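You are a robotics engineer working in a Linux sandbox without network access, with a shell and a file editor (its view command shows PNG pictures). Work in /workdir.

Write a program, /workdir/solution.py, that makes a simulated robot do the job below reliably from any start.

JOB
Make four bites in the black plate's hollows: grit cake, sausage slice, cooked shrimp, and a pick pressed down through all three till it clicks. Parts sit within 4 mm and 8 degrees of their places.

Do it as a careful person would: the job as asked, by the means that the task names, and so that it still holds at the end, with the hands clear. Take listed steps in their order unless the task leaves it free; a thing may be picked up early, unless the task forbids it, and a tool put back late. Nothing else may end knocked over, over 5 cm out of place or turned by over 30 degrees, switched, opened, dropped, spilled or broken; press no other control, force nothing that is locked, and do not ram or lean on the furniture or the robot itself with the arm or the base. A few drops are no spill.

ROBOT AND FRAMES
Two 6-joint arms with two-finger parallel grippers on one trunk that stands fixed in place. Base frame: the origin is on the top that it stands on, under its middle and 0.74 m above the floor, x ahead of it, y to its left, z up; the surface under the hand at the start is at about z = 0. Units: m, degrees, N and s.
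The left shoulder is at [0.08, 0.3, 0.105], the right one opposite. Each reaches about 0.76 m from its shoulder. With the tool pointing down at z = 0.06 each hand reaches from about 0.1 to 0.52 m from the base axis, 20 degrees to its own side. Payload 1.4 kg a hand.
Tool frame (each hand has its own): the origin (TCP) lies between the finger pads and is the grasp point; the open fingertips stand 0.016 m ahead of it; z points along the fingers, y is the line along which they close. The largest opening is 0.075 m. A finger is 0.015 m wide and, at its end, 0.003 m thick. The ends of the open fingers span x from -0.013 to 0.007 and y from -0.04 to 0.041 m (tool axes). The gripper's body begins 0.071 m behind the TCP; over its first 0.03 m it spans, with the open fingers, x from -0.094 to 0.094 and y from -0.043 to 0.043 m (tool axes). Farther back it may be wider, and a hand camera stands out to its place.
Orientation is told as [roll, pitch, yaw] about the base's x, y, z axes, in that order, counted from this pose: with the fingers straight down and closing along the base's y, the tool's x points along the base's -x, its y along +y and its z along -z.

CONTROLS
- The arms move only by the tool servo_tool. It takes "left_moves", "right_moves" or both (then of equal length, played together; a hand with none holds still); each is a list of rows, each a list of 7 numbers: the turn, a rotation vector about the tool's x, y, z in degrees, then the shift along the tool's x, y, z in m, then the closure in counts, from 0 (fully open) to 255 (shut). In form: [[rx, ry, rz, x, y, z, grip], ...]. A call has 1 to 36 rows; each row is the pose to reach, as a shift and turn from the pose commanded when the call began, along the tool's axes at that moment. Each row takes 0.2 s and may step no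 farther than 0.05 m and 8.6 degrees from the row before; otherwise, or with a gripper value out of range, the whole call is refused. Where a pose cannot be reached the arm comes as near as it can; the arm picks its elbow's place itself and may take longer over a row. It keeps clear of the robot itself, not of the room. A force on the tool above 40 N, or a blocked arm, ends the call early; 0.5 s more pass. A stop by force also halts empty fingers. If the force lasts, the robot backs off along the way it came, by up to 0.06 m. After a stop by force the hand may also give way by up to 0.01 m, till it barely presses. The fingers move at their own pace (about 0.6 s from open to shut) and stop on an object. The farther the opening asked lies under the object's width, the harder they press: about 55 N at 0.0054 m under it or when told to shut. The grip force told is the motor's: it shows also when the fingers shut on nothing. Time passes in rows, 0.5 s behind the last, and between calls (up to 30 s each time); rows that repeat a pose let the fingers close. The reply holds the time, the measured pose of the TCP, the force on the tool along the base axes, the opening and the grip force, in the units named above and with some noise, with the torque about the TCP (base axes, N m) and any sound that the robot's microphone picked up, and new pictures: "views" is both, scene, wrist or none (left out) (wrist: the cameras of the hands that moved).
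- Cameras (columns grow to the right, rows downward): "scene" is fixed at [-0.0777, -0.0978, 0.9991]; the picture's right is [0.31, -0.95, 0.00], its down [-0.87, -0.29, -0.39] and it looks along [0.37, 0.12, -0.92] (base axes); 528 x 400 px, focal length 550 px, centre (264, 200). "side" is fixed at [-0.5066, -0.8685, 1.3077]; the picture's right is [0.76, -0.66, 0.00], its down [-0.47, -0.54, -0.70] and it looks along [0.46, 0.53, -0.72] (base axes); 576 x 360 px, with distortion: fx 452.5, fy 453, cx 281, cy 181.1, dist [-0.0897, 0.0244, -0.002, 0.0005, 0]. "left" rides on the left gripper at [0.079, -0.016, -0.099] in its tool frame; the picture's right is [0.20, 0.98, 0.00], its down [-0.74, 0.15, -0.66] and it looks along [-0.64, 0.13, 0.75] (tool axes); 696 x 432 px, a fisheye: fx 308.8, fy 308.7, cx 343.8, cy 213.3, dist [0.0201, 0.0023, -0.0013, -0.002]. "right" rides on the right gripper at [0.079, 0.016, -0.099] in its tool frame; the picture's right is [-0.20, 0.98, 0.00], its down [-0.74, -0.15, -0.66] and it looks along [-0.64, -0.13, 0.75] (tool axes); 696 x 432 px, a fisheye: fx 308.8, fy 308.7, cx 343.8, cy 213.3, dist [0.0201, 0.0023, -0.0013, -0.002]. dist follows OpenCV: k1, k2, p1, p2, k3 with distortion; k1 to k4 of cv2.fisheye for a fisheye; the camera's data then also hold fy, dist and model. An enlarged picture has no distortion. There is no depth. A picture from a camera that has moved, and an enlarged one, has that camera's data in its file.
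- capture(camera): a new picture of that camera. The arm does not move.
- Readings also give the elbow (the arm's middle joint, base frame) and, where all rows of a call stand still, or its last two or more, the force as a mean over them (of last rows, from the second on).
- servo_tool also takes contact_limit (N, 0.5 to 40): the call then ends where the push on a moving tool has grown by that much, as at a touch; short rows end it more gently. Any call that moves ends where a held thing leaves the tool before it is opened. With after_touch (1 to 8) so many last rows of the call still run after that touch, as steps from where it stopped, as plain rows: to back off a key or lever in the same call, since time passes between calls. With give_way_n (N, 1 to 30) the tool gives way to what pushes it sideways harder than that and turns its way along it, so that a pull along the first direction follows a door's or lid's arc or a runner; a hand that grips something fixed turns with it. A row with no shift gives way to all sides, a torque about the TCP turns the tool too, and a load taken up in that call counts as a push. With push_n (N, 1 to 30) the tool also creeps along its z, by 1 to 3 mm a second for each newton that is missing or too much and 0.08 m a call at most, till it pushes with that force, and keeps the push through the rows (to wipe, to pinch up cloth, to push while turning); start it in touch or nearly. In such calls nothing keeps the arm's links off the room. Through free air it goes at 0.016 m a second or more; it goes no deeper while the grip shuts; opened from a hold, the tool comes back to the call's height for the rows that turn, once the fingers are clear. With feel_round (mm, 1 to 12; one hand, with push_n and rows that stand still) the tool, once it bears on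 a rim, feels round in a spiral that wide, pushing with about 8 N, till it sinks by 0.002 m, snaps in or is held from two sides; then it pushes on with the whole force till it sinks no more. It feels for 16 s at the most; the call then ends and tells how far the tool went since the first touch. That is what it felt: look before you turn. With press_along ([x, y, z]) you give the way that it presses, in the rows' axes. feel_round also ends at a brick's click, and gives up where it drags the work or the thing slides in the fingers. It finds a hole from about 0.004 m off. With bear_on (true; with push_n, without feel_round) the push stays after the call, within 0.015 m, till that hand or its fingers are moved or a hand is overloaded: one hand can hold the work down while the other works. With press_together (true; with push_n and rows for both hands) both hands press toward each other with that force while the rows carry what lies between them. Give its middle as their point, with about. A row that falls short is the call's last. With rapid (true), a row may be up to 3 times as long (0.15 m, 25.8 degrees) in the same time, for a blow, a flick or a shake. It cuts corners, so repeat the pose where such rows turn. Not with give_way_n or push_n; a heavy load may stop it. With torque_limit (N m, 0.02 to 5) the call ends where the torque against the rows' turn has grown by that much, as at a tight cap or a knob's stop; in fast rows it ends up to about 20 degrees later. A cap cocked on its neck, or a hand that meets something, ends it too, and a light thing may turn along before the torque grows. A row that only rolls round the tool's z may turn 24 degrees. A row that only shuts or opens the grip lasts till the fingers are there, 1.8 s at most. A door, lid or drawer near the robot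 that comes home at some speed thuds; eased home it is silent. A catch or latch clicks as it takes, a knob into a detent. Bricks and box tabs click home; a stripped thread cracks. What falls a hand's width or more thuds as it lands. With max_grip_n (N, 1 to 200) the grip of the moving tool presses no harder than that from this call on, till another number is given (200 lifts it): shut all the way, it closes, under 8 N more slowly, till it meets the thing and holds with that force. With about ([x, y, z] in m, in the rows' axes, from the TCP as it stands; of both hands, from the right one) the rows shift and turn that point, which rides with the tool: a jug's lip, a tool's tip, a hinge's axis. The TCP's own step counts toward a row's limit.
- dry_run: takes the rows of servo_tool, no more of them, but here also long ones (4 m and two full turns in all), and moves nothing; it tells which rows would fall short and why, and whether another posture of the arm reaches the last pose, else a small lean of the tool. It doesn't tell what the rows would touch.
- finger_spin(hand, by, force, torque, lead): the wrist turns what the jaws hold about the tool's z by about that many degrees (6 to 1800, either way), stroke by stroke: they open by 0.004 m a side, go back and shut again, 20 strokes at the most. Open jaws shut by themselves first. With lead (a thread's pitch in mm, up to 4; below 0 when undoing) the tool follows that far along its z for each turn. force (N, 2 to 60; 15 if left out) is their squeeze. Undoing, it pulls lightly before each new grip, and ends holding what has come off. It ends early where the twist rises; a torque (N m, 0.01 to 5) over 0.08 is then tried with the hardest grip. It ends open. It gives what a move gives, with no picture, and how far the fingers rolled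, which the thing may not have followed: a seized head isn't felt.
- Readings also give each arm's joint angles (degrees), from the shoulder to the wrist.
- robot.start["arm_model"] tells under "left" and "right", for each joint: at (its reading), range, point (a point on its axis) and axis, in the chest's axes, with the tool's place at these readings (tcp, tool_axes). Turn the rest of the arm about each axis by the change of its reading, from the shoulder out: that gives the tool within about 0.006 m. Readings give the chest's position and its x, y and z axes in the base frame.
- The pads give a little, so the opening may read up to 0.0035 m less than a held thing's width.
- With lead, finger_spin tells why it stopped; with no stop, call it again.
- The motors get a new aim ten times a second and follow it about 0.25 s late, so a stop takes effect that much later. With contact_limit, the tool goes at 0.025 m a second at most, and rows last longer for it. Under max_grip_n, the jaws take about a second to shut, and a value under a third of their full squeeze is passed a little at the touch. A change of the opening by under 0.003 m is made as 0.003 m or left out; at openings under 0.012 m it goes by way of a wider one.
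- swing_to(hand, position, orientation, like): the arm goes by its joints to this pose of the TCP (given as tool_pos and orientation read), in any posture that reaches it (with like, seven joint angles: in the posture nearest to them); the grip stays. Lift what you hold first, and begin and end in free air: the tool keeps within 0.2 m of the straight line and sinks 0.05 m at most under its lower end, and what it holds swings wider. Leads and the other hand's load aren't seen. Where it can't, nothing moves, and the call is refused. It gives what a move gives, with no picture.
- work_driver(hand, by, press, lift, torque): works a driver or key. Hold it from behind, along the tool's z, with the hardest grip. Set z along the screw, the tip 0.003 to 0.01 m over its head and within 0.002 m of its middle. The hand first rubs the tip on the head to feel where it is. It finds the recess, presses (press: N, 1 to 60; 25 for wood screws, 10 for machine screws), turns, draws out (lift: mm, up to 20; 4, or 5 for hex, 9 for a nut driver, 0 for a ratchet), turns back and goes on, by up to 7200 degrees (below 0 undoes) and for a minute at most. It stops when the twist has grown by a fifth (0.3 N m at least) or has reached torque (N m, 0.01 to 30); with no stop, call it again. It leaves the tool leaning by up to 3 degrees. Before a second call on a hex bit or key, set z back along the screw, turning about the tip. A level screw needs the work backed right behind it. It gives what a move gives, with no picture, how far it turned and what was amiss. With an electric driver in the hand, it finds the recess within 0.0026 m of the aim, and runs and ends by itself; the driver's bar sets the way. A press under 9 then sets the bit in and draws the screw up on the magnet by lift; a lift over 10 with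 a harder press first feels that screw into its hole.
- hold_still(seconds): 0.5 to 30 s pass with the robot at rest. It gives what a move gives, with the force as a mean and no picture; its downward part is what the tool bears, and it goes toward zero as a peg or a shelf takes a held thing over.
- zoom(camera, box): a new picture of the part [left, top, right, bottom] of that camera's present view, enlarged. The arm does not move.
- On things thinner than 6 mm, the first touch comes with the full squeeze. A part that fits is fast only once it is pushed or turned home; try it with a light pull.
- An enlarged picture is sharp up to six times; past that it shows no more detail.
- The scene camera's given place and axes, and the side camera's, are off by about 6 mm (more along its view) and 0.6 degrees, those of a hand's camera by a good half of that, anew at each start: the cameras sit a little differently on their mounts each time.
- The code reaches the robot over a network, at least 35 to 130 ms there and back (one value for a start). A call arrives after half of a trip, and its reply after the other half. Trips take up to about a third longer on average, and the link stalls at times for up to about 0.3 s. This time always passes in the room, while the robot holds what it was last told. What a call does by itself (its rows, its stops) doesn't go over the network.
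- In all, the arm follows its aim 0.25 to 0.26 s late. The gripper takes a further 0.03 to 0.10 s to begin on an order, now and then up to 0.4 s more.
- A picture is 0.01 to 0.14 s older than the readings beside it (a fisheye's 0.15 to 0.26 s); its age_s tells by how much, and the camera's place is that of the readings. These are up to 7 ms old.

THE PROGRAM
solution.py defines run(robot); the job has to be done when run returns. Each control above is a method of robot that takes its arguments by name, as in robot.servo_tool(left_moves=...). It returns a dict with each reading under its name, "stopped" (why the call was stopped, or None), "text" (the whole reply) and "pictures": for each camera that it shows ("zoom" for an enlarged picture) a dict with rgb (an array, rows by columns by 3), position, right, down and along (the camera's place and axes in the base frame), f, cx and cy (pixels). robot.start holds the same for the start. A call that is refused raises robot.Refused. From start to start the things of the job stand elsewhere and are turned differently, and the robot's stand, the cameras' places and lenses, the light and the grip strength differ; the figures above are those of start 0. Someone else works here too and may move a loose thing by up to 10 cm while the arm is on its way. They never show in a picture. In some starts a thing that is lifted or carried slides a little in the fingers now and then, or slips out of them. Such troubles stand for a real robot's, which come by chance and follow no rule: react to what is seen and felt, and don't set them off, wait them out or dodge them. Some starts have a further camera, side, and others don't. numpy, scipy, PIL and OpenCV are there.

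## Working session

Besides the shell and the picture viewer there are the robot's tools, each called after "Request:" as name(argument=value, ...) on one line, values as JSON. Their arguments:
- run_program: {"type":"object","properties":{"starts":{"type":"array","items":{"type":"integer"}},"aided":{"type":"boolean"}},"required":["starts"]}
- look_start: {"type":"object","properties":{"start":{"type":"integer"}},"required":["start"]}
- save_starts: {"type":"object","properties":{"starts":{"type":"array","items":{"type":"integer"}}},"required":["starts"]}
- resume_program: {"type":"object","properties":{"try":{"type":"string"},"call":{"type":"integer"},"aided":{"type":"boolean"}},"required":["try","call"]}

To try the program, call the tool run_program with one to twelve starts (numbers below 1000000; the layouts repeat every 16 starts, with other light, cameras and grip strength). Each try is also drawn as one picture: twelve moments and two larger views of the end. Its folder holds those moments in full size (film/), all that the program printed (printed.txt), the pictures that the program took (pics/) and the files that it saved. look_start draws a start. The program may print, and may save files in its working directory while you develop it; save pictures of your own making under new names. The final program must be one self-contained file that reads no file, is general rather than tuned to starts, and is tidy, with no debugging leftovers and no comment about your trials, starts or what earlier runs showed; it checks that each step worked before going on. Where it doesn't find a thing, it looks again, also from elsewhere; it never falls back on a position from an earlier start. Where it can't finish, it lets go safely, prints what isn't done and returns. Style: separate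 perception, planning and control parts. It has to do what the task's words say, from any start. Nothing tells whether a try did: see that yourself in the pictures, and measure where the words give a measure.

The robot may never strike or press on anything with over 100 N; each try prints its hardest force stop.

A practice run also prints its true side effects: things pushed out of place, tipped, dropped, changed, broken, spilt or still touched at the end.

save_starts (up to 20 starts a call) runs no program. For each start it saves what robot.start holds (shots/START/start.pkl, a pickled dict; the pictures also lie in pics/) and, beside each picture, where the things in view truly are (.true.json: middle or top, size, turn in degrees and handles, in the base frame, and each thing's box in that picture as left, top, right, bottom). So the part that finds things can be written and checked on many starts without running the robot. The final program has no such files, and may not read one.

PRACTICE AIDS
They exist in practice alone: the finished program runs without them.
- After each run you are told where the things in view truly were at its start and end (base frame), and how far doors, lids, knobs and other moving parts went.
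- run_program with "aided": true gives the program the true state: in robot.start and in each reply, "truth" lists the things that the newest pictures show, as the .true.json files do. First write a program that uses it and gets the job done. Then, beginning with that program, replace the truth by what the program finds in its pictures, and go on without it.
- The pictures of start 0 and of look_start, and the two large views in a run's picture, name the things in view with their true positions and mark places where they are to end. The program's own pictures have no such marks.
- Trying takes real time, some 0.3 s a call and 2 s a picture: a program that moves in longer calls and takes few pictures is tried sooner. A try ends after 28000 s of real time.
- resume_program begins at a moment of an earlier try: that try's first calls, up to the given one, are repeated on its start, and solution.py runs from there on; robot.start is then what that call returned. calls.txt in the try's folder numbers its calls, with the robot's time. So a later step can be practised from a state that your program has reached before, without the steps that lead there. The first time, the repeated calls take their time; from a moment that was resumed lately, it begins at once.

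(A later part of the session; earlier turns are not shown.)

Request:
run_program(starts=[210,211,212,213,214,215,216,217,218,220,222,225], aided=true)

```text
start 210: the program ran to its end; ended at 876 s after 644 calls; force stops 0; side effects: none; picture: runs/084_start210/film.png
truly, at the start (base frame, m): long stoneware plate middle [0.306, 0.217, 0.006], turned 85.0 degrees; grit cake middle [0.326, 0.456, 0.01], turned -145.0 degrees; sausage slice middle [0.413, 0.502, 0.005], turned 13.0 degrees; cooked shrimp middle [0.441, 0.272, 0.011], turned -74.0 degrees; grit cake middle [0.108, 0.49, 0.01], turned -94.0 degrees; sausage slice middle [0.501, 0.574, 0.005], turned 38.0 degrees; cooked shrimp middle [0.45, 0.194, 0.011], turned 16.0 degrees; grit cake middle [0.162, 0.168, 0.01], turned 36.0 degrees; sausage slice middle [0.16, 0.247, 0.005], turned 80.0 degrees; cooked shrimp middle [0.458, 0.118, 0.011], turned 131.0 degrees; grit cake middle [0.159, 0.343, 0.01], turned 119.0 degrees; sausage slice middle [0.249, -0.028, 0.005], turned 10.0 degrees; cooked shrimp middle [0.466, 0.04, 0.011], turned -154.0 degrees; bamboo pick middle [0.381, -0.082, 0.044], turned -89.0 degrees; bamboo pick middle [0.427, -0.081, 0.044], turned -89.0 degrees; bamboo pick middle [0.473, -0.08, 0.044], turned -89.0 degrees
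truly, at the end (base frame, m): long stoneware plate middle [0.306, 0.217, 0.006], turned 85.0 degrees; grit cake middle [0.296, 0.102, 0.017], turned 144.0 degrees; sausage slice middle [0.297, 0.102, 0.032], turned 5.0 degrees; cooked shrimp middle [0.314, 0.333, 0.044], turned 24.0 degrees; grit cake middle [0.314, 0.334, 0.017], turned -165.0 degrees; sausage slice middle [0.303, 0.179, 0.032], turned 28.0 degrees; cooked shrimp middle [0.311, 0.254, 0.044], turned 24.0 degrees; grit cake middle [0.303, 0.178, 0.017], turned 50.0 degrees; sausage slice middle [0.31, 0.255, 0.032], turned 0.0 degrees; cooked shrimp middle [0.304, 0.177, 0.044], turned 24.0 degrees; grit cake middle [0.31, 0.255, 0.017], turned 39.0 degrees; sausage slice middle [0.315, 0.333, 0.032], turned 75.0 degrees; cooked shrimp middle [0.297, 0.1, 0.044], turned 25.0 degrees; bamboo pick middle [0.31, 0.255, 0.05], turned -51.0 degrees; bamboo pick middle [0.314, 0.334, 0.05], turned -63.0 degrees; bamboo pick middle [0.296, 0.102, 0.05], turned -51.0 degrees
Setback: the fingers did not close on a sausage slice.
Bite 1: done.
Bite 2: done.
Bite 3: done.
Bite 4: done.
calls 644 clock 872.8 real 1170 cpu 48

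start 211: the program ran to its end; ended at 857 s after 627 calls; force stops 0; side effects: none; picture: runs/084_start211/film.png
truly, at the start (base frame, m): long stoneware plate middle [0.197, 0.023, 0.006], turned -87.0 degrees; grit cake middle [0.339, 0.359, 0.01], turned 1.0 degrees; sausage slice middle [0.496, 0.322, 0.005], turned 147.0 degrees; cooked shrimp middle [0.329, 0.157, 0.011], turned -72.0 degrees; grit cake middle [0.189, 0.343, 0.01], turned -121.0 degrees; sausage slice middle [0.187, 0.238, 0.005], turned -35.0 degrees; cooked shrimp middle [0.341, 0.08, 0.011], turned 18.0 degrees; grit cake middle [0.068, 0.135, 0.01], turned -108.0 degrees; sausage slice middle [0.086, 0.049, 0.005], turned -150.0 degrees; cooked shrimp middle [0.35, 0.004, 0.011], turned 133.0 degrees; grit cake middle [0.317, 0.462, 0.01], turned 35.0 degrees; sausage slice middle [0.007, -0.095, 0.005], turned 85.0 degrees; cooked shrimp middle [0.36, -0.074, 0.011], turned -152.0 degrees; bamboo pick middle [0.229, -0.247, 0.044], turned -68.0 degrees; bamboo pick middle [0.272, -0.229, 0.044], turned -68.0 degrees; bamboo pick middle [0.315, -0.212, 0.044], turned -68.0 degrees
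truly, at the end (base frame, m): long stoneware plate middle [0.197, 0.023, 0.006], turned -87.0 degrees; grit cake middle [0.203, -0.093, 0.017], turned -82.0 degrees; sausage slice middle [0.196, 0.063, 0.032], turned 12.0 degrees; cooked shrimp middle [0.19, 0.139, 0.044], turned 34.0 degrees; grit cake middle [0.19, 0.14, 0.017], turned 88.0 degrees; sausage slice middle [0.19, 0.14, 0.032], turned -92.0 degrees; cooked shrimp middle [0.197, 0.061, 0.044], turned 31.0 degrees; grit cake middle [0.196, 0.063, 0.017], turned -158.0 degrees; sausage slice middle [0.203, -0.094, 0.032], turned -102.0 degrees; cooked shrimp middle [0.205, -0.095, 0.044], turned 33.0 degrees; grit cake middle [0.2, -0.015, 0.017], turned 2.0 degrees; sausage slice middle [0.2, -0.015, 0.032], turned 56.0 degrees; cooked shrimp middle [0.2, -0.016, 0.044], turned 31.0 degrees; bamboo pick middle [0.2, -0.015, 0.05], turned -11.0 degrees; bamboo pick middle [0.19, 0.14, 0.05], turned -8.0 degrees; bamboo pick middle [0.203, -0.093, 0.05], turned -28.0 degrees
  !! 239 311.9 servo_tool [] stopped in row 3 (left hand): the held thing left the tool; 
  !! 265 346.2 servo_tool [] stopped in row 3 (left hand): the held thing left the tool; 
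  !! 429 579.1 servo_tool [] stopped in row 3 (left hand): the held thing left the tool; 
  !! 459 624.6 servo_tool [] stopped in row 3 (right hand): the held thing left the tool;
Bite 1: done.
Bite 2: done.
Bite 3: done.
Bite 4: done.
calls 627 clock 853.7 real 1241 cpu 60

start 212: the program ran to its end; ended at 831 s after 637 calls; force stops 0; side effects: none; picture: runs/084_start212/film.png
truly, at the start (base frame, m): long stoneware plate middle [0.293, -0.161, 0.006], turned -91.0 degrees; grit cake middle [0.462, 0.164, 0.01], turned 90.0 degrees; sausage slice middle [0.093, 0.03, 0.005], turned 29.0 degrees; cooked shrimp middle [0.463, -0.081, 0.011], turned -85.0 degrees; grit cake middle [0.079, -0.107, 0.01], turned -98.0 degrees; sausage slice middle [0.336, 0.057, 0.005], turned 68.0 degrees; cooked shrimp middle [0.458, -0.159, 0.011], turned 5.0 degrees; grit cake middle [0.607, 0.098, 0.01], turned 66.0 degrees; sausage slice middle [0.256, -0.571, 0.005], turned 0.0 degrees; cooked shrimp middle [0.451, -0.235, 0.011], turned 120.0 degrees; grit cake middle [0.34, 0.175, 0.01], turned -27.0 degrees; sausage slice middle [0.615, -0.477, 0.005], turned 44.0 degrees; cooked shrimp middle [0.444, -0.313, 0.011], turned -165.0 degrees; bamboo pick middle [0.319, -0.491, 0.044], turned -101.0 degrees; bamboo pick middle [0.364, -0.5, 0.044], turned -101.0 degrees; bamboo pick middle [0.409, -0.509, 0.044], turned -101.0 degrees
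truly, at the end (base frame, m): long stoneware plate middle [0.293, -0.161, 0.006], turned -91.0 degrees; grit cake middle [0.297, -0.044, 0.017], turned 57.0 degrees; sausage slice middle [0.291, -0.279, 0.032], turned 55.0 degrees; cooked shrimp middle [0.293, -0.201, 0.044], turned 28.0 degrees; grit cake middle [0.29, -0.279, 0.017], turned -112.0 degrees; sausage slice middle [0.297, -0.045, 0.032], turned 64.0 degrees; cooked shrimp middle [0.295, -0.123, 0.044], turned 27.0 degrees; grit cake middle [0.291, -0.201, 0.017], turned 52.0 degrees; sausage slice middle [0.291, -0.2, 0.032], turned 70.0 degrees; cooked shrimp middle [0.291, -0.279, 0.044], turned 27.0 degrees; grit cake middle [0.295, -0.123, 0.017], turned -66.0 degrees; sausage slice middle [0.295, -0.123, 0.032], turned 74.0 degrees; cooked shrimp middle [0.297, -0.046, 0.044], turned 27.0 degrees; bamboo pick middle [0.297, -0.044, 0.05], turned -21.0 degrees; bamboo pick middle [0.295, -0.123, 0.05], turned -37.0 degrees; bamboo pick middle [0.29, -0.279, 0.05], turned -65.0 degrees
  !! 259 333.8 servo_tool [] stopped in row 3 (right hand): the held thing left the tool;
Bite 1: done.
Bite 2: done.
Bite 3: done.
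Bite 4: done.
calls 637 clock 828.0 real 1145 cpu 55

start 213: the program ran to its end; ended at 917 s after 633 calls; force stops 0; side effects: none; picture: runs/084_start213/film.png
truly, at the start (base frame, m): long stoneware plate middle [0.312, 0.075, 0.006], turned -94.0 degrees; grit cake middle [0.478, 0.521, 0.01], turned 174.0 degrees; sausage slice middle [0.158, 0.228, 0.005], turned -21.0 degrees; cooked shrimp middle [0.438, 0.217, 0.011], turned -80.0 degrees; grit cake middle [0.301, 0.412, 0.01], turned 65.0 degrees; sausage slice middle [0.486, 0.404, 0.005], turned 121.0 degrees; cooked shrimp middle [0.438, 0.14, 0.011], turned 10.0 degrees; grit cake middle [0.398, 0.388, 0.01], turned -44.0 degrees; sausage slice middle [0.202, -0.014, 0.005], turned 130.0 degrees; cooked shrimp middle [0.437, 0.063, 0.011], turned 125.0 degrees; grit cake middle [0.192, 0.356, 0.01], turned 161.0 degrees; sausage slice middle [0.543, -0.212, 0.005], turned -157.0 degrees; cooked shrimp middle [0.436, -0.016, 0.011], turned -160.0 degrees; bamboo pick middle [0.331, -0.147, 0.044], turned -106.0 degrees; bamboo pick middle [0.375, -0.16, 0.044], turned -106.0 degrees; bamboo pick middle [0.419, -0.173, 0.044], turned -106.0 degrees
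truly, at the end (base frame, m): long stoneware plate middle [0.312, 0.075, 0.006], turned -94.0 degrees; grit cake middle [0.305, -0.041, 0.017], turned 134.0 degrees; sausage slice middle [0.32, 0.191, 0.032], turned -102.0 degrees; cooked shrimp middle [0.31, 0.036, 0.044], turned 26.0 degrees; grit cake middle [0.315, 0.113, 0.017], turned 5.0 degrees; sausage slice middle [0.314, 0.114, 0.032], turned 60.0 degrees; cooked shrimp middle [0.32, 0.191, 0.044], turned 26.0 degrees; grit cake middle [0.319, 0.191, 0.017], turned -85.0 degrees; sausage slice middle [0.311, 0.037, 0.032], turned 121.0 degrees; cooked shrimp middle [0.316, 0.114, 0.044], turned 25.0 degrees; grit cake middle [0.31, 0.037, 0.017], turned 46.0 degrees; sausage slice middle [0.305, -0.041, 0.032], turned 88.0 degrees; cooked shrimp middle [0.307, -0.042, 0.044], turned 25.0 degrees; bamboo pick middle [0.319, 0.191, 0.05], turned -70.0 degrees; bamboo pick middle [0.315, 0.113, 0.05], turned -109.0 degrees; bamboo pick middle [0.305, -0.041, 0.05], turned -79.0 degrees
  !! 408 586.0 servo_tool [] stopped in row 3 (right hand): the held thing left the tool;
  !! 439 637.4 servo_tool [] stopped in row 3 (left hand): the held thing left the tool; 
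  !! 469 680.4 servo_tool [] stopped in row 3 (left hand): the held thing left the tool; 
Bite 1: done.
Bite 2: done.
Bite 3: done.
Bite 4: done.
calls 633 clock 913.8 real 1225 cpu 45

start 214: the program ran to its end; ended at 842 s after 611 calls; force stops 0; side effects: none; picture: runs/084_start214/film.png
truly, at the start (base frame, m): long stoneware plate middle [0.323, 0.121, 0.006], turned -87.0 degrees; grit cake middle [0.352, 0.468, 0.01], turned -82.0 degrees; sausage slice middle [0.211, 0.14, 0.005], turned 175.0 degrees; cooked shrimp middle [0.446, 0.221, 0.011], turned -76.0 degrees; grit cake middle [0.513, 0.355, 0.01], turned 136.0 degrees; sausage slice middle [0.427, 0.53, 0.005], turned 27.0 degrees; cooked shrimp middle [0.452, 0.143, 0.011], turned 14.0 degrees; grit cake middle [0.181, 0.289, 0.01], turned 118.0 degrees; sausage slice middle [0.171, 0.039, 0.005], turned -54.0 degrees; cooked shrimp middle [0.457, 0.067, 0.011], turned 129.0 degrees; grit cake middle [0.393, 0.385, 0.01], turned 123.0 degrees; sausage slice middle [0.161, -0.149, 0.005], turned -114.0 degrees; cooked shrimp middle [0.462, -0.011, 0.011], turned -156.0 degrees; bamboo pick middle [0.305, -0.151, 0.044], turned -75.0 degrees; bamboo pick middle [0.349, -0.139, 0.044], turned -75.0 degrees; bamboo pick middle [0.393, -0.127, 0.044], turned -75.0 degrees
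truly, at the end (base frame, m): long stoneware plate middle [0.323, 0.121, 0.006], turned -87.0 degrees; grit cake middle [0.326, 0.082, 0.017], turned -144.0 degrees; sausage slice middle [0.321, 0.16, 0.032], turned 176.0 degrees; cooked shrimp middle [0.321, 0.16, 0.044], turned 32.0 degrees; grit cake middle [0.33, 0.004, 0.017], turned 51.0 degrees; sausage slice middle [0.326, 0.081, 0.032], turned -96.0 degrees; cooked shrimp middle [0.318, 0.238, 0.044], turned 31.0 degrees; grit cake middle [0.317, 0.238, 0.017], turned 94.0 degrees; sausage slice middle [0.318, 0.238, 0.032], turned 13.0 degrees; cooked shrimp middle [0.33, 0.003, 0.044], turned 34.0 degrees; grit cake middle [0.321, 0.16, 0.017], turned 84.0 degrees; sausage slice middle [0.33, 0.005, 0.032], turned -101.0 degrees; cooked shrimp middle [0.326, 0.081, 0.044], turned 31.0 degrees; bamboo pick middle [0.317, 0.238, 0.05], turned -8.0 degrees; bamboo pick middle [0.321, 0.16, 0.05], turned -47.0 degrees; bamboo pick middle [0.33, 0.004, 0.05], turned -56.0 degrees
Setback: a sausage slice is no longer where it was.
  !! 350 485.9 servo_tool [] stopped in row 3 (left hand): the held thing left the tool; 
  !! 407 559.7 servo_tool [] stopped in row 3 (left hand): the held thing left the tool; 
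Bite 1: done.
Bite 2: done.
Bite 3: done.
Bite 4: done.
calls 611 clock 838.5 real 1209 cpu 61

start 215: the program ran to its end; ended at 857 s after 594 calls; force stops 0; side effects: none; picture: runs/084_start215/film.png
truly, at the start (base frame, m): long stoneware plate middle [0.322, 0.063, 0.006], turned -89.0 degrees; grit cake middle [0.151, -0.035, 0.01], turned -152.0 degrees; sausage slice middle [0.528, 0.365, 0.005], turned 17.0 degrees; cooked shrimp middle [0.481, 0.205, 0.011], turned -81.0 degrees; grit cake middle [0.306, 0.277, 0.01], turned 116.0 degrees; sausage slice middle [0.196, 0.311, 0.005], turned 53.0 degrees; cooked shrimp middle [0.48, 0.127, 0.011], turned 9.0 degrees; grit cake middle [0.341, 0.39, 0.01], turned -118.0 degrees; sausage slice middle [0.42, -0.279, 0.005], turned -79.0 degrees; cooked shrimp middle [0.479, 0.05, 0.011], turned 124.0 degrees; grit cake middle [0.19, 0.057, 0.01], turned 135.0 degrees; sausage slice middle [0.233, -0.092, 0.005], turned -77.0 degrees; cooked shrimp middle [0.476, -0.028, 0.011], turned -161.0 degrees; bamboo pick middle [0.36, -0.173, 0.044], turned -104.0 degrees; bamboo pick middle [0.405, -0.185, 0.044], turned -104.0 degrees; bamboo pick middle [0.449, -0.196, 0.044], turned -104.0 degrees
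truly, at the end (base frame, m): long stoneware plate middle [0.322, 0.063, 0.006], turned -89.0 degrees; grit cake middle [0.322, 0.025, 0.017], turned -167.0 degrees; sausage slice middle [0.322, 0.025, 0.032], turned -38.0 degrees; cooked shrimp middle [0.323, 0.024, 0.044], turned 30.0 degrees; grit cake middle [0.32, 0.18, 0.017], turned 101.0 degrees; sausage slice middle [0.321, 0.102, 0.032], turned -31.0 degrees; cooked shrimp middle [0.321, 0.179, 0.044], turned 29.0 degrees; grit cake middle [0.321, 0.103, 0.017], turned -173.0 degrees; sausage slice middle [0.324, -0.055, 0.032], turned -34.0 degrees; cooked shrimp middle [0.323, 0.102, 0.044], turned 30.0 degrees; grit cake middle [0.323, -0.054, 0.017], turned 111.0 degrees; sausage slice middle [0.321, 0.18, 0.032], turned -37.0 degrees; cooked shrimp middle [0.324, -0.055, 0.044], turned 29.0 degrees; bamboo pick middle [0.32, 0.18, 0.05], turned -70.0 degrees; bamboo pick middle [0.322, 0.025, 0.05], turned -81.0 degrees; bamboo pick middle [0.323, -0.054, 0.05], turned -78.0 degrees
  !! 390 561.0 servo_tool [] stopped in row 3 (left hand): the held thing left the tool; 
  !! 422 613.6 servo_tool [] stopped in row 3 (right hand): the held thing left the tool;
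  !! 449 653.9 servo_tool [] stopped in row 3 (right hand): the held thing left the tool;
Bite 1: done.
Bite 2: done.
Bite 3: done.
Bite 4: done.
calls 594 clock 853.4 real 1178 cpu 46

start 216: the program ran to its end; ended at 919 s after 643 calls; force stops 0; side effects: none; picture: runs/084_start216/film.png
truly, at the start (base frame, m): long stoneware plate middle [0.27, 0.046, 0.006], turned -91.0 degrees; grit cake middle [0.179, 0.139, 0.01], turned -91.0 degrees; sausage slice middle [0.107, 0.18, 0.005], turned -83.0 degrees; cooked shrimp middle [0.414, 0.187, 0.011], turned -76.0 degrees; grit cake middle [0.385, 0.37, 0.01], turned -55.0 degrees; sausage slice middle [0.53, 0.321, 0.005], turned -72.0 degrees; cooked shrimp middle [0.42, 0.109, 0.011], turned 14.0 degrees; grit cake middle [0.308, 0.275, 0.01], turned 75.0 degrees; sausage slice middle [0.322, -0.314, 0.005], turned -175.0 degrees; cooked shrimp middle [0.424, 0.033, 0.011], turned 129.0 degrees; grit cake middle [0.222, 0.263, 0.01], turned 120.0 degrees; sausage slice middle [0.11, 0.059, 0.005], turned 126.0 degrees; cooked shrimp middle [0.428, -0.046, 0.011], turned -156.0 degrees; bamboo pick middle [0.272, -0.162, 0.044], turned -99.0 degrees; bamboo pick middle [0.317, -0.169, 0.044], turned -99.0 degrees; bamboo pick middle [0.362, -0.176, 0.044], turned -99.0 degrees
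truly, at the end (base frame, m): long stoneware plate middle [0.27, 0.046, 0.006], turned -91.0 degrees; grit cake middle [0.269, -0.071, 0.017], turned -118.0 degrees; sausage slice middle [0.271, 0.086, 0.032], turned -165.0 degrees; cooked shrimp middle [0.273, 0.162, 0.044], turned 28.0 degrees; grit cake middle [0.269, 0.007, 0.017], turned -177.0 degrees; sausage slice middle [0.272, 0.163, 0.032], turned 109.0 degrees; cooked shrimp middle [0.272, 0.085, 0.044], turned 29.0 degrees; grit cake middle [0.273, 0.164, 0.017], turned 47.0 degrees; sausage slice middle [0.269, 0.007, 0.032], turned -118.0 degrees; cooked shrimp middle [0.269, -0.072, 0.044], turned 28.0 degrees; grit cake middle [0.271, 0.086, 0.017], turned 88.0 degrees; sausage slice middle [0.269, -0.071, 0.032], turned 118.0 degrees; cooked shrimp middle [0.272, 0.006, 0.044], turned 29.0 degrees; bamboo pick middle [0.271, 0.086, 0.05], turned -77.0 degrees; bamboo pick middle [0.269, 0.007, 0.05], turned -69.0 degrees; bamboo pick middle [0.269, -0.071, 0.05], turned -73.0 degrees
Setback: a grit cake is no longer where it was.
  !! 459 636.8 servo_tool [] stopped in row 3 (left hand): the held thing left the tool; 
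Bite 1: done.
Bite 2: done.
Bite 3: done.
Bite 4: done.
calls 643 clock 919.2 real 1217 cpu 58

start 217: the program ran to its end; ended at 898 s after 640 calls; force stops 0; side effects: none; picture: runs/084_start217/film.png
truly, at the start (base frame, m): long stoneware plate middle [0.315, 0.142, 0.006], turned -93.0 degrees; grit cake middle [0.268, 0.388, 0.01], turned 85.0 degrees; sausage slice middle [0.413, 0.363, 0.005], turned -118.0 degrees; cooked shrimp middle [0.429, 0.212, 0.011], turned -76.0 degrees; grit cake middle [0.319, 0.482, 0.01], turned -4.0 degrees; sausage slice middle [0.602, 0.391, 0.005], turned 36.0 degrees; cooked shrimp middle [0.435, 0.134, 0.011], turned 14.0 degrees; grit cake middle [0.129, 0.176, 0.01], turned 35.0 degrees; sausage slice middle [0.214, 0.035, 0.005], turned 49.0 degrees; cooked shrimp middle [0.44, 0.058, 0.011], turned 129.0 degrees; grit cake middle [0.214, 0.483, 0.01], turned 110.0 degrees; sausage slice middle [0.458, -0.263, 0.005], turned -138.0 degrees; cooked shrimp middle [0.444, -0.021, 0.011], turned -156.0 degrees; bamboo pick middle [0.266, -0.138, 0.044], turned -81.0 degrees; bamboo pick middle [0.311, -0.131, 0.044], turned -81.0 degrees; bamboo pick middle [0.357, -0.124, 0.044], turned -81.0 degrees
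truly, at the end (base frame, m): long stoneware plate middle [0.315, 0.142, 0.006], turned -93.0 degrees; grit cake middle [0.319, 0.181, 0.017], turned 46.0 degrees; sausage slice middle [0.314, 0.103, 0.032], turned -162.0 degrees; cooked shrimp middle [0.315, 0.103, 0.044], turned 26.0 degrees; grit cake middle [0.32, 0.258, 0.017], turned -39.0 degrees; sausage slice middle [0.32, 0.259, 0.032], turned -9.0 degrees; cooked shrimp middle [0.321, 0.259, 0.044], turned 27.0 degrees; grit cake middle [0.31, 0.026, 0.017], turned 12.0 degrees; sausage slice middle [0.319, 0.181, 0.032], turned 60.0 degrees; cooked shrimp middle [0.31, 0.025, 0.044], turned 27.0 degrees; grit cake middle [0.314, 0.104, 0.017], turned 25.0 degrees; sausage slice middle [0.31, 0.026, 0.032], turned -92.0 degrees; cooked shrimp middle [0.319, 0.18, 0.044], turned 27.0 degrees; bamboo pick middle [0.32, 0.258, 0.05], turned -6.0 degrees; bamboo pick middle [0.319, 0.181, 0.05], turned -39.0 degrees; bamboo pick middle [0.31, 0.026, 0.05], turned -57.0 degrees
  !! 222 311.5 servo_tool [] stopped in row 3 (left hand): the held thing left the tool; 
  !! 323 443.6 servo_tool [] stopped in row 3 (left hand): the held thing left the tool; 
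  !! 359 493.1 servo_tool [] stopped in row 3 (right hand): the held thing left the tool;
  !! 390 541.5 servo_tool [] stopped in row 3 (left hand): the held thing left the tool; 
  !! 452 633.5 servo_tool [] stopped in row 3 (right hand): the held thing left the tool;
  !! 482 679.8 servo_tool [] stopped in row 3 (left hand): the held thing left the tool; 
  !! 488 686.2 servo_tool [] stopped in row 3 (left hand): the held thing left the tool; 
Bite 1: done.
Bite 2: done.
Bite 3: done.
Bite 4: done.
calls 640 clock 894.8 real 1167 cpu 48

start 218: the program ran to its end; ended at 1480 s after 1126 calls; force stops 0; side effects: none; picture: runs/084_start218/film.png
truly, at the start (base frame, m): long stoneware plate middle [0.312, 0.102, 0.006], turned -91.0 degrees; grit cake middle [0.12, 0.061, 0.01], turned -157.0 degrees; sausage slice middle [0.499, 0.37, 0.005], turned 165.0 degrees; cooked shrimp middle [0.435, 0.238, 0.011], turned -72.0 degrees; grit cake middle [0.608, 0.382, 0.01], turned -63.0 degrees; sausage slice middle [0.373, 0.441, 0.005], turned 173.0 degrees; cooked shrimp middle [0.448, 0.161, 0.011], turned 18.0 degrees; grit cake middle [0.207, 0.198, 0.01], turned -53.0 degrees; sausage slice middle [0.137, -0.172, 0.005], turned 26.0 degrees; cooked shrimp middle [0.458, 0.085, 0.011], turned 133.0 degrees; grit cake middle [0.305, 0.363, 0.01], turned -21.0 degrees; sausage slice middle [0.182, -0.04, 0.005], turned 154.0 degrees; cooked shrimp middle [0.469, 0.008, 0.011], turned -152.0 degrees; bamboo pick middle [0.36, -0.175, 0.044], turned -79.0 degrees; bamboo pick middle [0.405, -0.166, 0.044], turned -79.0 degrees; bamboo pick middle [0.45, -0.157, 0.044], turned -79.0 degrees
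truly, at the end (base frame, m): long stoneware plate middle [0.312, 0.102, 0.006], turned -91.0 degrees; grit cake middle [0.315, 0.218, 0.017], turned -96.0 degrees; sausage slice middle [0.316, 0.216, 0.031], turned 179.0 degrees; cooked shrimp middle [0.435, 0.238, 0.011], turned -72.0 degrees; grit cake middle [0.309, -0.015, 0.017], turned -67.0 degrees; sausage slice middle [0.373, 0.441, 0.005], turned 173.0 degrees; cooked shrimp middle [0.448, 0.161, 0.011], turned 18.0 degrees; grit cake middle [0.311, 0.062, 0.017], turned -83.0 degrees; sausage slice middle [0.137, -0.172, 0.005], turned 26.0 degrees; cooked shrimp middle [0.322, 0.219, 0.044], turned 53.0 degrees; grit cake middle [0.313, 0.141, 0.017], turned -58.0 degrees; sausage slice middle [0.182, -0.04, 0.005], turned 154.0 degrees; cooked shrimp middle [0.469, 0.008, 0.011], turned -152.0 degrees; bamboo pick middle [0.32, 0.213, 0.051], turned -118.0 degrees; bamboo pick middle [0.404, -0.168, 0.044], turned -79.0 degrees; bamboo pick middle [0.449, -0.159, 0.044], turned -79.0 degrees
  !! 233 338.6 servo_tool [] stopped in row 3 (left hand): the held thing left the tool; 
  !! 313 464.7 servo_tool [] stopped in row 5 (left hand): the held thing left the tool; 
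Setback: the left arm stopped: stopped in row 5 (left hand): the held thing left the tool; the commanded pose is now the measured one.
Setback: the right arm cannot reach there.
Setback: the shrimp has left the fingers.
Setback: a shrimp is no longer where it was.
Setback: a shrimp is no longer where it was.
Setback: a shrimp is no longer where it was.
Setback: a shrimp is no longer where it was.
Setback: a shrimp is no longer where it was.
Bite 1: not done, it lacks: shrimp, pick.
Bite 2: not done, it lacks: sausage slice, shrimp, pick.
Bite 3: not done, it lacks: sausage slice, shrimp, pick.
Bite 4: not done, it lacks: sausage slice, shrimp, pick.
calls 1126 clock 1480.3 real 2017 cpu 380

start 220: the program ran to its end; ended at 1110 s after 787 calls; force stops 0; side effects: none; picture: runs/084_start220/film.png
truly, at the start (base frame, m): long stoneware plate middle [0.201, 0.051, 0.006], turned 122.0 degrees; grit cake middle [0.201, 0.282, 0.01], turned -52.0 degrees; sausage slice middle [0.524, 0.362, 0.005], turned 37.0 degrees; cooked shrimp middle [0.445, 0.225, 0.011], turned -82.0 degrees; grit cake middle [0.4, 0.477, 0.01], turned -151.0 degrees; sausage slice middle [0.282, 0.459, 0.005], turned 41.0 degrees; cooked shrimp middle [0.444, 0.147, 0.011], turned 8.0 degrees; grit cake middle [0.376, 0.344, 0.01], turned 67.0 degrees; sausage slice middle [0.528, -0.187, 0.005], turned -36.0 degrees; cooked shrimp middle [0.44, 0.07, 0.011], turned 123.0 degrees; grit cake middle [0.601, 0.357, 0.01], turned -169.0 degrees; sausage slice middle [0.172, -0.156, 0.005], turned -130.0 degrees; cooked shrimp middle [0.437, -0.008, 0.011], turned -162.0 degrees; bamboo pick middle [0.311, -0.186, 0.044], turned -89.0 degrees; bamboo pick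 middle [0.357, -0.186, 0.044], turned -89.0 degrees; bamboo pick middle [0.403, -0.185, 0.044], turned -89.0 degrees
truly, at the end (base frame, m): long stoneware plate middle [0.201, 0.051, 0.006], turned 122.0 degrees; grit cake middle [0.264, -0.049, 0.017], turned -134.0 degrees; sausage slice middle [0.14, 0.15, 0.032], turned -89.0 degrees; cooked shrimp middle [0.182, 0.083, 0.044], turned 61.0 degrees; grit cake middle [0.223, 0.018, 0.017], turned 135.0 degrees; sausage slice middle [0.264, -0.049, 0.032], turned -42.0 degrees; cooked shrimp middle [0.14, 0.15, 0.044], turned 61.0 degrees; grit cake middle [0.181, 0.084, 0.017], turned -2.0 degrees; sausage slice middle [0.223, 0.019, 0.032], turned -49.0 degrees; cooked shrimp middle [0.265, -0.049, 0.044], turned 62.0 degrees; grit cake middle [0.14, 0.151, 0.017], turned 14.0 degrees; sausage slice middle [0.181, 0.084, 0.032], turned -167.0 degrees; cooked shrimp middle [0.223, 0.017, 0.044], turned 61.0 degrees; bamboo pick middle [0.14, 0.151, 0.05], turned -29.0 degrees; bamboo pick middle [0.223, 0.018, 0.05], turned -74.0 degrees; bamboo pick middle [0.264, -0.049, 0.05], turned -67.0 degrees
  !! 267 394.3 servo_tool ["left hand out of reach, approached as far as the arm can: row 3 (row 3: the arm would meet the robot's body; short by 0.005 m and 1.0 degrees)"] None
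Setback: the left arm stopped: out of reach.
  !! 353 513.3 servo_tool [] stopped in row 3 (left hand): the held thing left the tool; 
  !! 406 580.3 servo_tool [] stopped in row 3 (left hand): the held thing left the tool; 
  !! 599 855.7 servo_tool [] stopped in row 3 (left hand): the held thing left the tool; 
  !! 654 930.3 servo_tool [] stopped in row 3 (left hand): the held thing left the tool; 
Bite 1: done.
Bite 2: done.
Bite 3: done.
Bite 4: done.
calls 787 clock 1107.0 real 1417 cpu 63

start 222: the program ran to its end; ended at 861 s after 629 calls; force stops 0; side effects: none; picture: runs/084_start222/film.png
truly, at the start (base frame, m): long stoneware plate middle [0.333, 0.044, 0.006], turned -89.0 degrees; grit cake middle [0.072, 0.133, 0.01], turned 27.0 degrees; sausage slice middle [0.564, 0.268, 0.005], turned -180.0 degrees; cooked shrimp middle [0.472, 0.151, 0.011], turned -81.0 degrees; grit cake middle [0.47, 0.261, 0.01], turned 6.0 degrees; sausage slice middle [0.392, 0.323, 0.005], turned -116.0 degrees; cooked shrimp middle [0.472, 0.073, 0.011], turned 9.0 degrees; grit cake middle [0.2, 0.104, 0.01], turned 173.0 degrees; sausage slice middle [0.057, -0.119, 0.005], turned 37.0 degrees; cooked shrimp middle [0.47, -0.004, 0.011], turned 124.0 degrees; grit cake middle [0.288, 0.294, 0.01], turned -16.0 degrees; sausage slice middle [0.37, -0.352, 0.005], turned 8.0 degrees; cooked shrimp middle [0.467, -0.082, 0.011], turned -161.0 degrees; bamboo pick middle [0.252, -0.161, 0.044], turned -98.0 degrees; bamboo pick middle [0.298, -0.168, 0.044], turned -98.0 degrees; bamboo pick middle [0.343, -0.175, 0.044], turned -98.0 degrees
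truly, at the end (base frame, m): long stoneware plate middle [0.333, 0.044, 0.006], turned -89.0 degrees; grit cake middle [0.334, 0.005, 0.017], turned 30.0 degrees; sausage slice middle [0.334, 0.084, 0.032], turned 165.0 degrees; cooked shrimp middle [0.334, 0.082, 0.044], turned 30.0 degrees; grit cake middle [0.332, 0.161, 0.017], turned -13.0 degrees; sausage slice middle [0.332, 0.161, 0.032], turned -151.0 degrees; cooked shrimp middle [0.332, 0.16, 0.044], turned 30.0 degrees; grit cake middle [0.335, -0.073, 0.017], turned 146.0 degrees; sausage slice middle [0.334, -0.074, 0.032], turned 156.0 degrees; cooked shrimp middle [0.334, -0.073, 0.044], turned 29.0 degrees; grit cake middle [0.334, 0.084, 0.017], turned -61.0 degrees; sausage slice middle [0.334, 0.005, 0.032], turned 68.0 degrees; cooked shrimp middle [0.335, 0.004, 0.044], turned 29.0 degrees; bamboo pick middle [0.332, 0.161, 0.05], turned -58.0 degrees; bamboo pick middle [0.334, 0.084, 0.05], turned -78.0 degrees; bamboo pick middle [0.334, 0.005, 0.05], turned -76.0 degrees
  !! 419 555.5 servo_tool [] stopped in row 3 (right hand): the held thing left the tool;
  !! 448 599.8 servo_tool [] stopped in row 3 (left hand): the held thing left the tool; 
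Bite 1: done.
Bite 2: done.
Bite 3: done.
Bite 4: done.
calls 629 clock 857.6 real 1211 cpu 54

start 225: the program ran to its end; ended at 901 s after 601 calls; force stops 0; side effects: none; picture: runs/084_start225/film.png
truly, at the start (base frame, m): long stoneware plate middle [0.271, -0.075, 0.006], turned -92.0 degrees; grit cake middle [0.065, 0.146, 0.01], turned -45.0 degrees; sausage slice middle [0.392, 0.276, 0.005], turned -129.0 degrees; cooked shrimp middle [0.406, 0.034, 0.011], turned -75.0 degrees; grit cake middle [0.284, 0.254, 0.01], turned 34.0 degrees; sausage slice middle [0.477, 0.253, 0.005], turned -11.0 degrees; cooked shrimp middle [0.415, -0.044, 0.011], turned 15.0 degrees; grit cake middle [0.405, 0.159, 0.01], turned 113.0 degrees; sausage slice middle [0.13, -0.066, 0.005], turned -106.0 degrees; cooked shrimp middle [0.421, -0.12, 0.011], turned 130.0 degrees; grit cake middle [0.137, 0.037, 0.01], turned -50.0 degrees; sausage slice middle [0.137, -0.161, 0.005], turned -157.0 degrees; cooked shrimp middle [0.428, -0.198, 0.011], turned -155.0 degrees; bamboo pick middle [0.245, -0.339, 0.044], turned -98.0 degrees; bamboo pick middle [0.291, -0.345, 0.044], turned -98.0 degrees; bamboo pick middle [0.337, -0.352, 0.044], turned -98.0 degrees
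truly, at the end (base frame, m): long stoneware plate middle [0.271, -0.075, 0.006], turned -92.0 degrees; grit cake middle [0.269, -0.115, 0.017], turned -38.0 degrees; sausage slice middle [0.272, -0.036, 0.032], turned 178.0 degrees; cooked shrimp middle [0.272, -0.036, 0.044], turned 27.0 degrees; grit cake middle [0.271, -0.036, 0.017], turned -13.0 degrees; sausage slice middle [0.277, 0.042, 0.032], turned -54.0 degrees; cooked shrimp middle [0.268, -0.193, 0.044], turned 24.0 degrees; grit cake middle [0.276, 0.043, 0.017], turned 86.0 degrees; sausage slice middle [0.266, -0.193, 0.032], turned -157.0 degrees; cooked shrimp middle [0.27, -0.115, 0.044], turned 27.0 degrees; grit cake middle [0.267, -0.192, 0.017], turned -94.0 degrees; sausage slice middle [0.27, -0.115, 0.032], turned -150.0 degrees; cooked shrimp middle [0.276, 0.041, 0.044], turned 28.0 degrees; bamboo pick middle [0.269, -0.115, 0.05], turned 14.0 degrees; bamboo pick middle [0.267, -0.192, 0.05], turned -29.0 degrees; bamboo pick middle [0.276, 0.043, 0.05], turned -29.0 degrees
  !! 186 276.1 servo_tool [] stopped in row 3 (left hand): the held thing left the tool; 
  !! 218 326.5 servo_tool [] stopped in row 3 (right hand): the held thing left the tool;
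Bite 1: done.
Bite 2: done.
Bite 3: done.
Bite 4: done.
calls 601 clock 897.1 real 1256 cpu 47
```

```bash
cd /workdir && awk '$1>=225 && $1<=420' runs/084_start218/trace.txt | grep -v "aim-read" | cut -c1-190 | head -120
```

```text
225 328   settle [-0.1 -0.2 0.3 0.2 0.1 -0.2] calls 1
227 331   shut 0.0425 0.1 N asked 0.0421 
229 333   shut 0.0398 1.3 N asked 0.0401 
232 337   shut 0.0417 0.1 N asked 0.0417 
234 340   shut 0.0394 2.4 N asked 0.0393 stop
235 340   take aim [0.3 0.7 0.3 -0.0 -0.0 0.1]
238 343   held shri d(tool) [0.2 1.3 0.2 0.0 0.2 -0.9] sup 0.69 tilt 0.3 grip 2.5 vs true [0.5 -5.2 1.4] tilt 0 yaw -0
241 348   held shri d(tool) [0.5 -0.0 -0.3 0.2 -0.1 0.1] sup 0.66 tilt 0.1 grip 2.5 vs true [-0.9 -0.5 0.3] tilt 0 yaw -0
241 348   plate d [0.3 -0.0 -0.5 -0.0 -0.0 0.1] sup 0.85
241 348   measure saus [0.318 0.215 0.027] d [0.4 -0.3 -0.1 -0.0] sup 0.86 cand 0.00 vs true [-0.1 -0.1 -0.1] tilt 0
242 351   settle [-0.0 0.3 -0.6 -0.3 -0.1 0.1] calls 1
243 353   settle [-0.2 0.4 -0.2 -0.1 -0.0 0.1] calls 1
248 357   plate d [-0.7 1.0 0.4 0.0 -0.0 -0.1] sup 0.87
248 357   measure shri [0.317 0.215 0.037] d [0.3 -0.4 0.1 0.2] sup 0.84 cand 0.00 vs true [-1.3 -0.3 0.1] tilt 0 yaw 0
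248 357 PLACED shrimp 0 [-0.4 0.8 37.0] 0.2
248 357 MOVE pick left [0.360 -0.179 0.005] -> 0 cost 0.5 lean -35
252 364   measure pick [0.352 -0.182 0.006] d [-7.5 -2.2 1.0 0.0] sup 0.91 cand 0.89 vs true [2.4 -6.4 1.0] tilt 3
252 364 LEFT LOOSE pick 0 [395.5 46.4 6.0] 
254 366   settle [-0.6 0.8 -0.1 -0.0 0.2 0.0] calls 1
255 368   settle [-0.7 0.6 0.2 0.1 0.1 -0.1] calls 1
257 371   shut 0.0125 31.9 N asked 0.0000 
260 374   held pick d(tool) [0.8 0.1 -4.1 -0.9 3.0 0.6] sup 0.91 tilt 3.1 grip 31.6 vs true [-5.3 -19.4 7.1] tilt 7
263 379   held pick d(tool) [0.5 -0.2 -0.4 -0.0 0.8 0.0] sup 0.91 tilt 0.9 grip 31.8 vs true [-0.7 -6.0 2.8] tilt 4
263 379   plate d [-0.6 -0.8 -0.4 -0.0 0.0 -0.1] sup 0.82
263 379   measure shri [0.317 0.214 0.037] d [0.6 -0.0 0.1 -0.4] sup 0.73 cand 0.00 vs true [-1.3 0.4 0.1] tilt 0 yaw -0
267 387   settle [-0.8 0.1 1.0 -0.1 -0.2 -0.2] calls 4
270 393   settle [0.5 -0.3 -0.0 0.1 -0.2 0.2] calls 3
271 395   settle [-0.3 0.5 -0.9 -0.1 -0.1 0.1] calls 1
272 397   slide [3.0 -1.6 7.3 -0.4 -1.4 -0.2]
274 399 NOWAY the pick did not go home
277 402   held pick d(tool) [3.4 -0.3 -2.9 0.2 4.2 -0.2] sup 0.91 tilt 4.1 grip 32.0 vs true [1.8 -6.4 3.7] tilt 8
277 402   plate d [0.9 0.7 0.8 0.0 0.0 0.2] sup 0.74
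277 402   measure shri [0.320 0.214 0.037] d [2.7 -1.1 0.0 0.4] sup 0.71 cand 0.00 vs true [-1.2 0.8 0.0] tilt 0 yaw 0
278 405   settle [0.3 -0.2 0.6 -0.3 -0.4 -0.1] calls 1
279 407   settle [0.2 -0.3 0.9 -0.2 -0.1 0.1] calls 1
280 409   settle [-0.4 -0.1 0.6 -0.2 0.0 0.0] calls 1
281 410   slide [-1.3 -1.8 -0.6 0.2 0.1 -0.5]
282 411   slide [-0.8 -0.2 -0.2 0.1 0.1 -0.4]
282 411   before press [-0.8 -0.2 4.8 0.1 0.1 -0.4]
290 424   press False [4.3 -0.4 0.1 0.3 -1.1 0.8] calls 8
292 426 NOWAY the pick did not go home
295 431   held pick d(tool) [3.5 1.7 -5.1 -0.9 5.6 0.9] sup 0.91 tilt 5.6 grip 32.2 vs true [-4.9 -4.7 2.4] tilt 12
295 431   plate d [-1.6 -2.0 -0.3 -0.0 0.0 -0.3] sup 0.74
295 431   measure shri [0.318 0.213 0.037] d [-0.3 0.1 -0.0 -2.5] sup 0.71 cand 0.00 vs true [-0.9 0.1 -0.0] tilt 0 yaw -2
300 442   settle [-1.1 -0.1 -0.4 -0.2 0.3 -0.1] calls 5
303 448   settle [-0.6 -0.1 0.8 -0.2 0.0 0.2] calls 3
304 450   settle [0.5 -0.5 0.5 -0.2 -0.2 -0.0] calls 1
305 451   slide [-0.3 -1.0 1.0 0.1 -0.3 -0.3]
306 453   slide [-0.2 -0.0 0.6 -0.2 -0.0 0.1]
306 453   before press [-0.2 -0.0 5.6 -0.2 -0.0 0.1]
313 465 SETBACK the left arm stopped: stopped in row 5 (left hand): the held thing left the tool; the commanded pose is now the measured one
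313 465   get clear holding pick opening 0.0000 tool [0.312 0.228 0.060]
314 466   take aim [0.7 -0.6 0.6 -0.1 -0.3 -0.2]
317 468   held pick d(tool) [3.9 -0.9 -0.7 0.4 2.8 -0.4] sup 0.06 tilt 5.0 grip 41.8 vs true [-16.0 -3.5 44.3] tilt 6
318 470 SETBACK the pick has left the fingers
322 476   measure saus [0.181 -0.043 -0.000] d [-0.1 -0.6 -0.1 0.0] sup 0.84 cand 1.00 vs true [-0.7 -0.7 -0.1] tilt 0
323 476   measure saus [0.378 0.435 -0.000] d [0.5 1.8 -0.2 0.0] sup 0.92 cand 1.00 vs true [0.6 0.9 -0.2] tilt 0
324 476   measure saus [0.135 -0.174 -0.000] d [-1.0 -1.5 -0.0 0.0] sup 0.87 cand 1.00 vs true [-0.9 -0.4 -0.0] tilt 0
325 476   measure pick [0.404 -0.175 0.005] d [-0.9 0.8 0.1 0.0] sup 0.91 cand 1.00 vs true [1.3 1.2 0.1] tilt 3
326 476   measure pick [0.448 -0.166 0.005] d [0.5 0.2 0.1 -0.0] sup 0.91 cand 1.00 vs true [1.5 1.0 0.1] tilt 3
327 476   measure pick [0.493 -0.158 0.005] d [1.7 -0.5 0.0 0.0] sup 0.91 cand 0.97 vs true [-8.0 45.5 0.0] tilt 3
328 476   measure shri [0.449 0.156 0.004] d [2.5 0.4 -0.0 4.9] sup 0.90 cand 0.76 vs true [-1.2 -0.5 -0.0] tilt 0 yaw -1
329 476   measure shri [0.470 0.001 0.004] d [0.6 1.2 0.1 3.8] sup 0.89 cand 0.68 vs true [0.8 0.6 0.1] tilt 0 yaw 0
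332 476   measure shri [0.438 0.233 0.004] d [0.9 0.4 0.1 -0.2] sup 0.89 cand 0.61 vs true [-0.6 1.2 0.1] tilt 0 yaw 0
335 476   measure shri [0.313 0.217 0.037] d [-5.3 2.5 0.0 28.4] sup 0.80 cand 0.00 vs true [-1.3 -0.1 1.0] tilt 1 yaw 0
336 476   measure grit [0.314 0.138 0.007] d [-0.0 0.5 0.0 -0.0] sup 0.92 cand 0.00 vs true [-1.1 0.8 0.0] tilt 0
337 476   measure grit [0.312 0.058 0.007] d [-0.0 0.3 0.0 -0.0] sup 0.84 cand 0.00 vs true [-0.6 0.5 0.0] tilt 0
338 476   measure grit [0.309 -0.019 0.007] d [0.5 -0.3 0.0 0.0] sup 0.86 cand 0.00 vs true [-0.9 -0.0 -0.0] tilt 0
338 476 survey plate [0.313 0.097 -0.000] -91.5 card [0.546 0.089 0.000] [0, 3, 3, 3] spots 12
338 476   TILTED bamboo pick [0.316 0.216 0.051] foot/top [0.011 0.091] tilt 6
338 476   bites [3, 1, 1, 1] strays []
364 504   measure pick [0.335 0.222 0.005] d [5.5 3.5 0.0 -0.0] sup 0.91 cand 0.84 vs true [-11.5 16.7 -6.0] tilt 6
364 504 MOVE pick left [0.335 0.222 0.005] -> 0 cost 0.7 lean -15
370 523   plate d [0.5 0.2 0.1 0.0 0.0 0.1] sup 0.94
370 523   measure pick [0.322 0.204 0.005] d [-13.6 -19.0 0.0 -0.0] sup 0.64 cand 0.91 vs true [7.9 3.5 -5.9] tilt 6
370 523 MOVE pick right [0.322 0.204 0.005] -> 0 cost 0.5 lean -35
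378 541   plate d [-0.5 -0.4 -0.4 -0.0 0.0 -0.0] sup 0.77
378 541   measure pick [0.326 0.218 0.005] d [5.1 15.1 0.1 -0.0] sup 0.55 cand 0.91 vs true [-7.3 8.3 -5.9] tilt 6
378 541 MOVE pick right [0.326 0.218 0.005] -> 0 cost 0.6 lean -35
381 544   plate d [-0.0 0.1 -0.2 0.0 0.0 -0.0] sup 0.69
381 544   measure pick [0.325 0.218 0.005] d [-1.3 -0.8 0.1 0.0] sup 0.52 cand 0.91 vs true [-6.5 7.0 -5.8] tilt 6
381 544 LEFT LOOSE pick 0 [-3.5 9.0 5.2] 
384 549   settle [-0.6 -1.2 -1.6 -0.1 0.1 0.1] calls 2
385 551   settle [0.4 0.2 -0.1 0.3 0.2 -0.0] calls 1
387 554   shut 0.0125 31.9 N asked 0.0000 
392 556   held pick d(tool) [-1.5 2.1 -4.8 -2.6 1.4 1.8] sup 0.91 tilt 3.7 grip 31.6 vs true [-7.2 2.2 -2.3] tilt 4
395 559   held pick d(tool) [0.3 0.1 -0.3 -0.1 0.6 0.1] sup 0.91 tilt 1.4 grip 31.4 vs true [-5.3 4.6 -1.7] tilt 3
395 559   plate d [1.0 -0.2 0.5 0.0 0.0 -0.0] sup 0.78
395 559   measure shri [0.315 0.216 0.037] d [-3.7 2.3 -0.0 28.6] sup 0.75 cand 0.00 vs true [-0.1 -0.5 1.0] tilt 1 yaw -1
395 559 LEFT LOOSE shrimp 0 [-2.1 -1.5 37.0] 27.5
395 559 NOWAY the shrimp of bite 1 has moved
398 563   held pick d(tool) [-0.1 -0.1 0.2 0.0 -0.0 -0.0] sup 0.91 tilt 0.7 grip 31.6 vs true [-8.3 0.1 -2.8] tilt 5
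403 574   settle [-0.2 0.6 -0.4 0.1 -0.4 -0.2] calls 5
409 586   settle [-0.9 1.1 -0.6 -0.1 -0.2 0.0] calls 6
410 588   settle [-2.6 -2.8 -7.0 -0.9 0.5 -0.2] calls 1
412 590 NOWAY the pick did not go home
415 593   held pick d(tool) [0.7 -0.7 -0.6 0.5 1.0 -0.4] sup 0.91 tilt 0.4 grip 31.2 vs true [-4.7 6.4 -2.8] tilt 5
```

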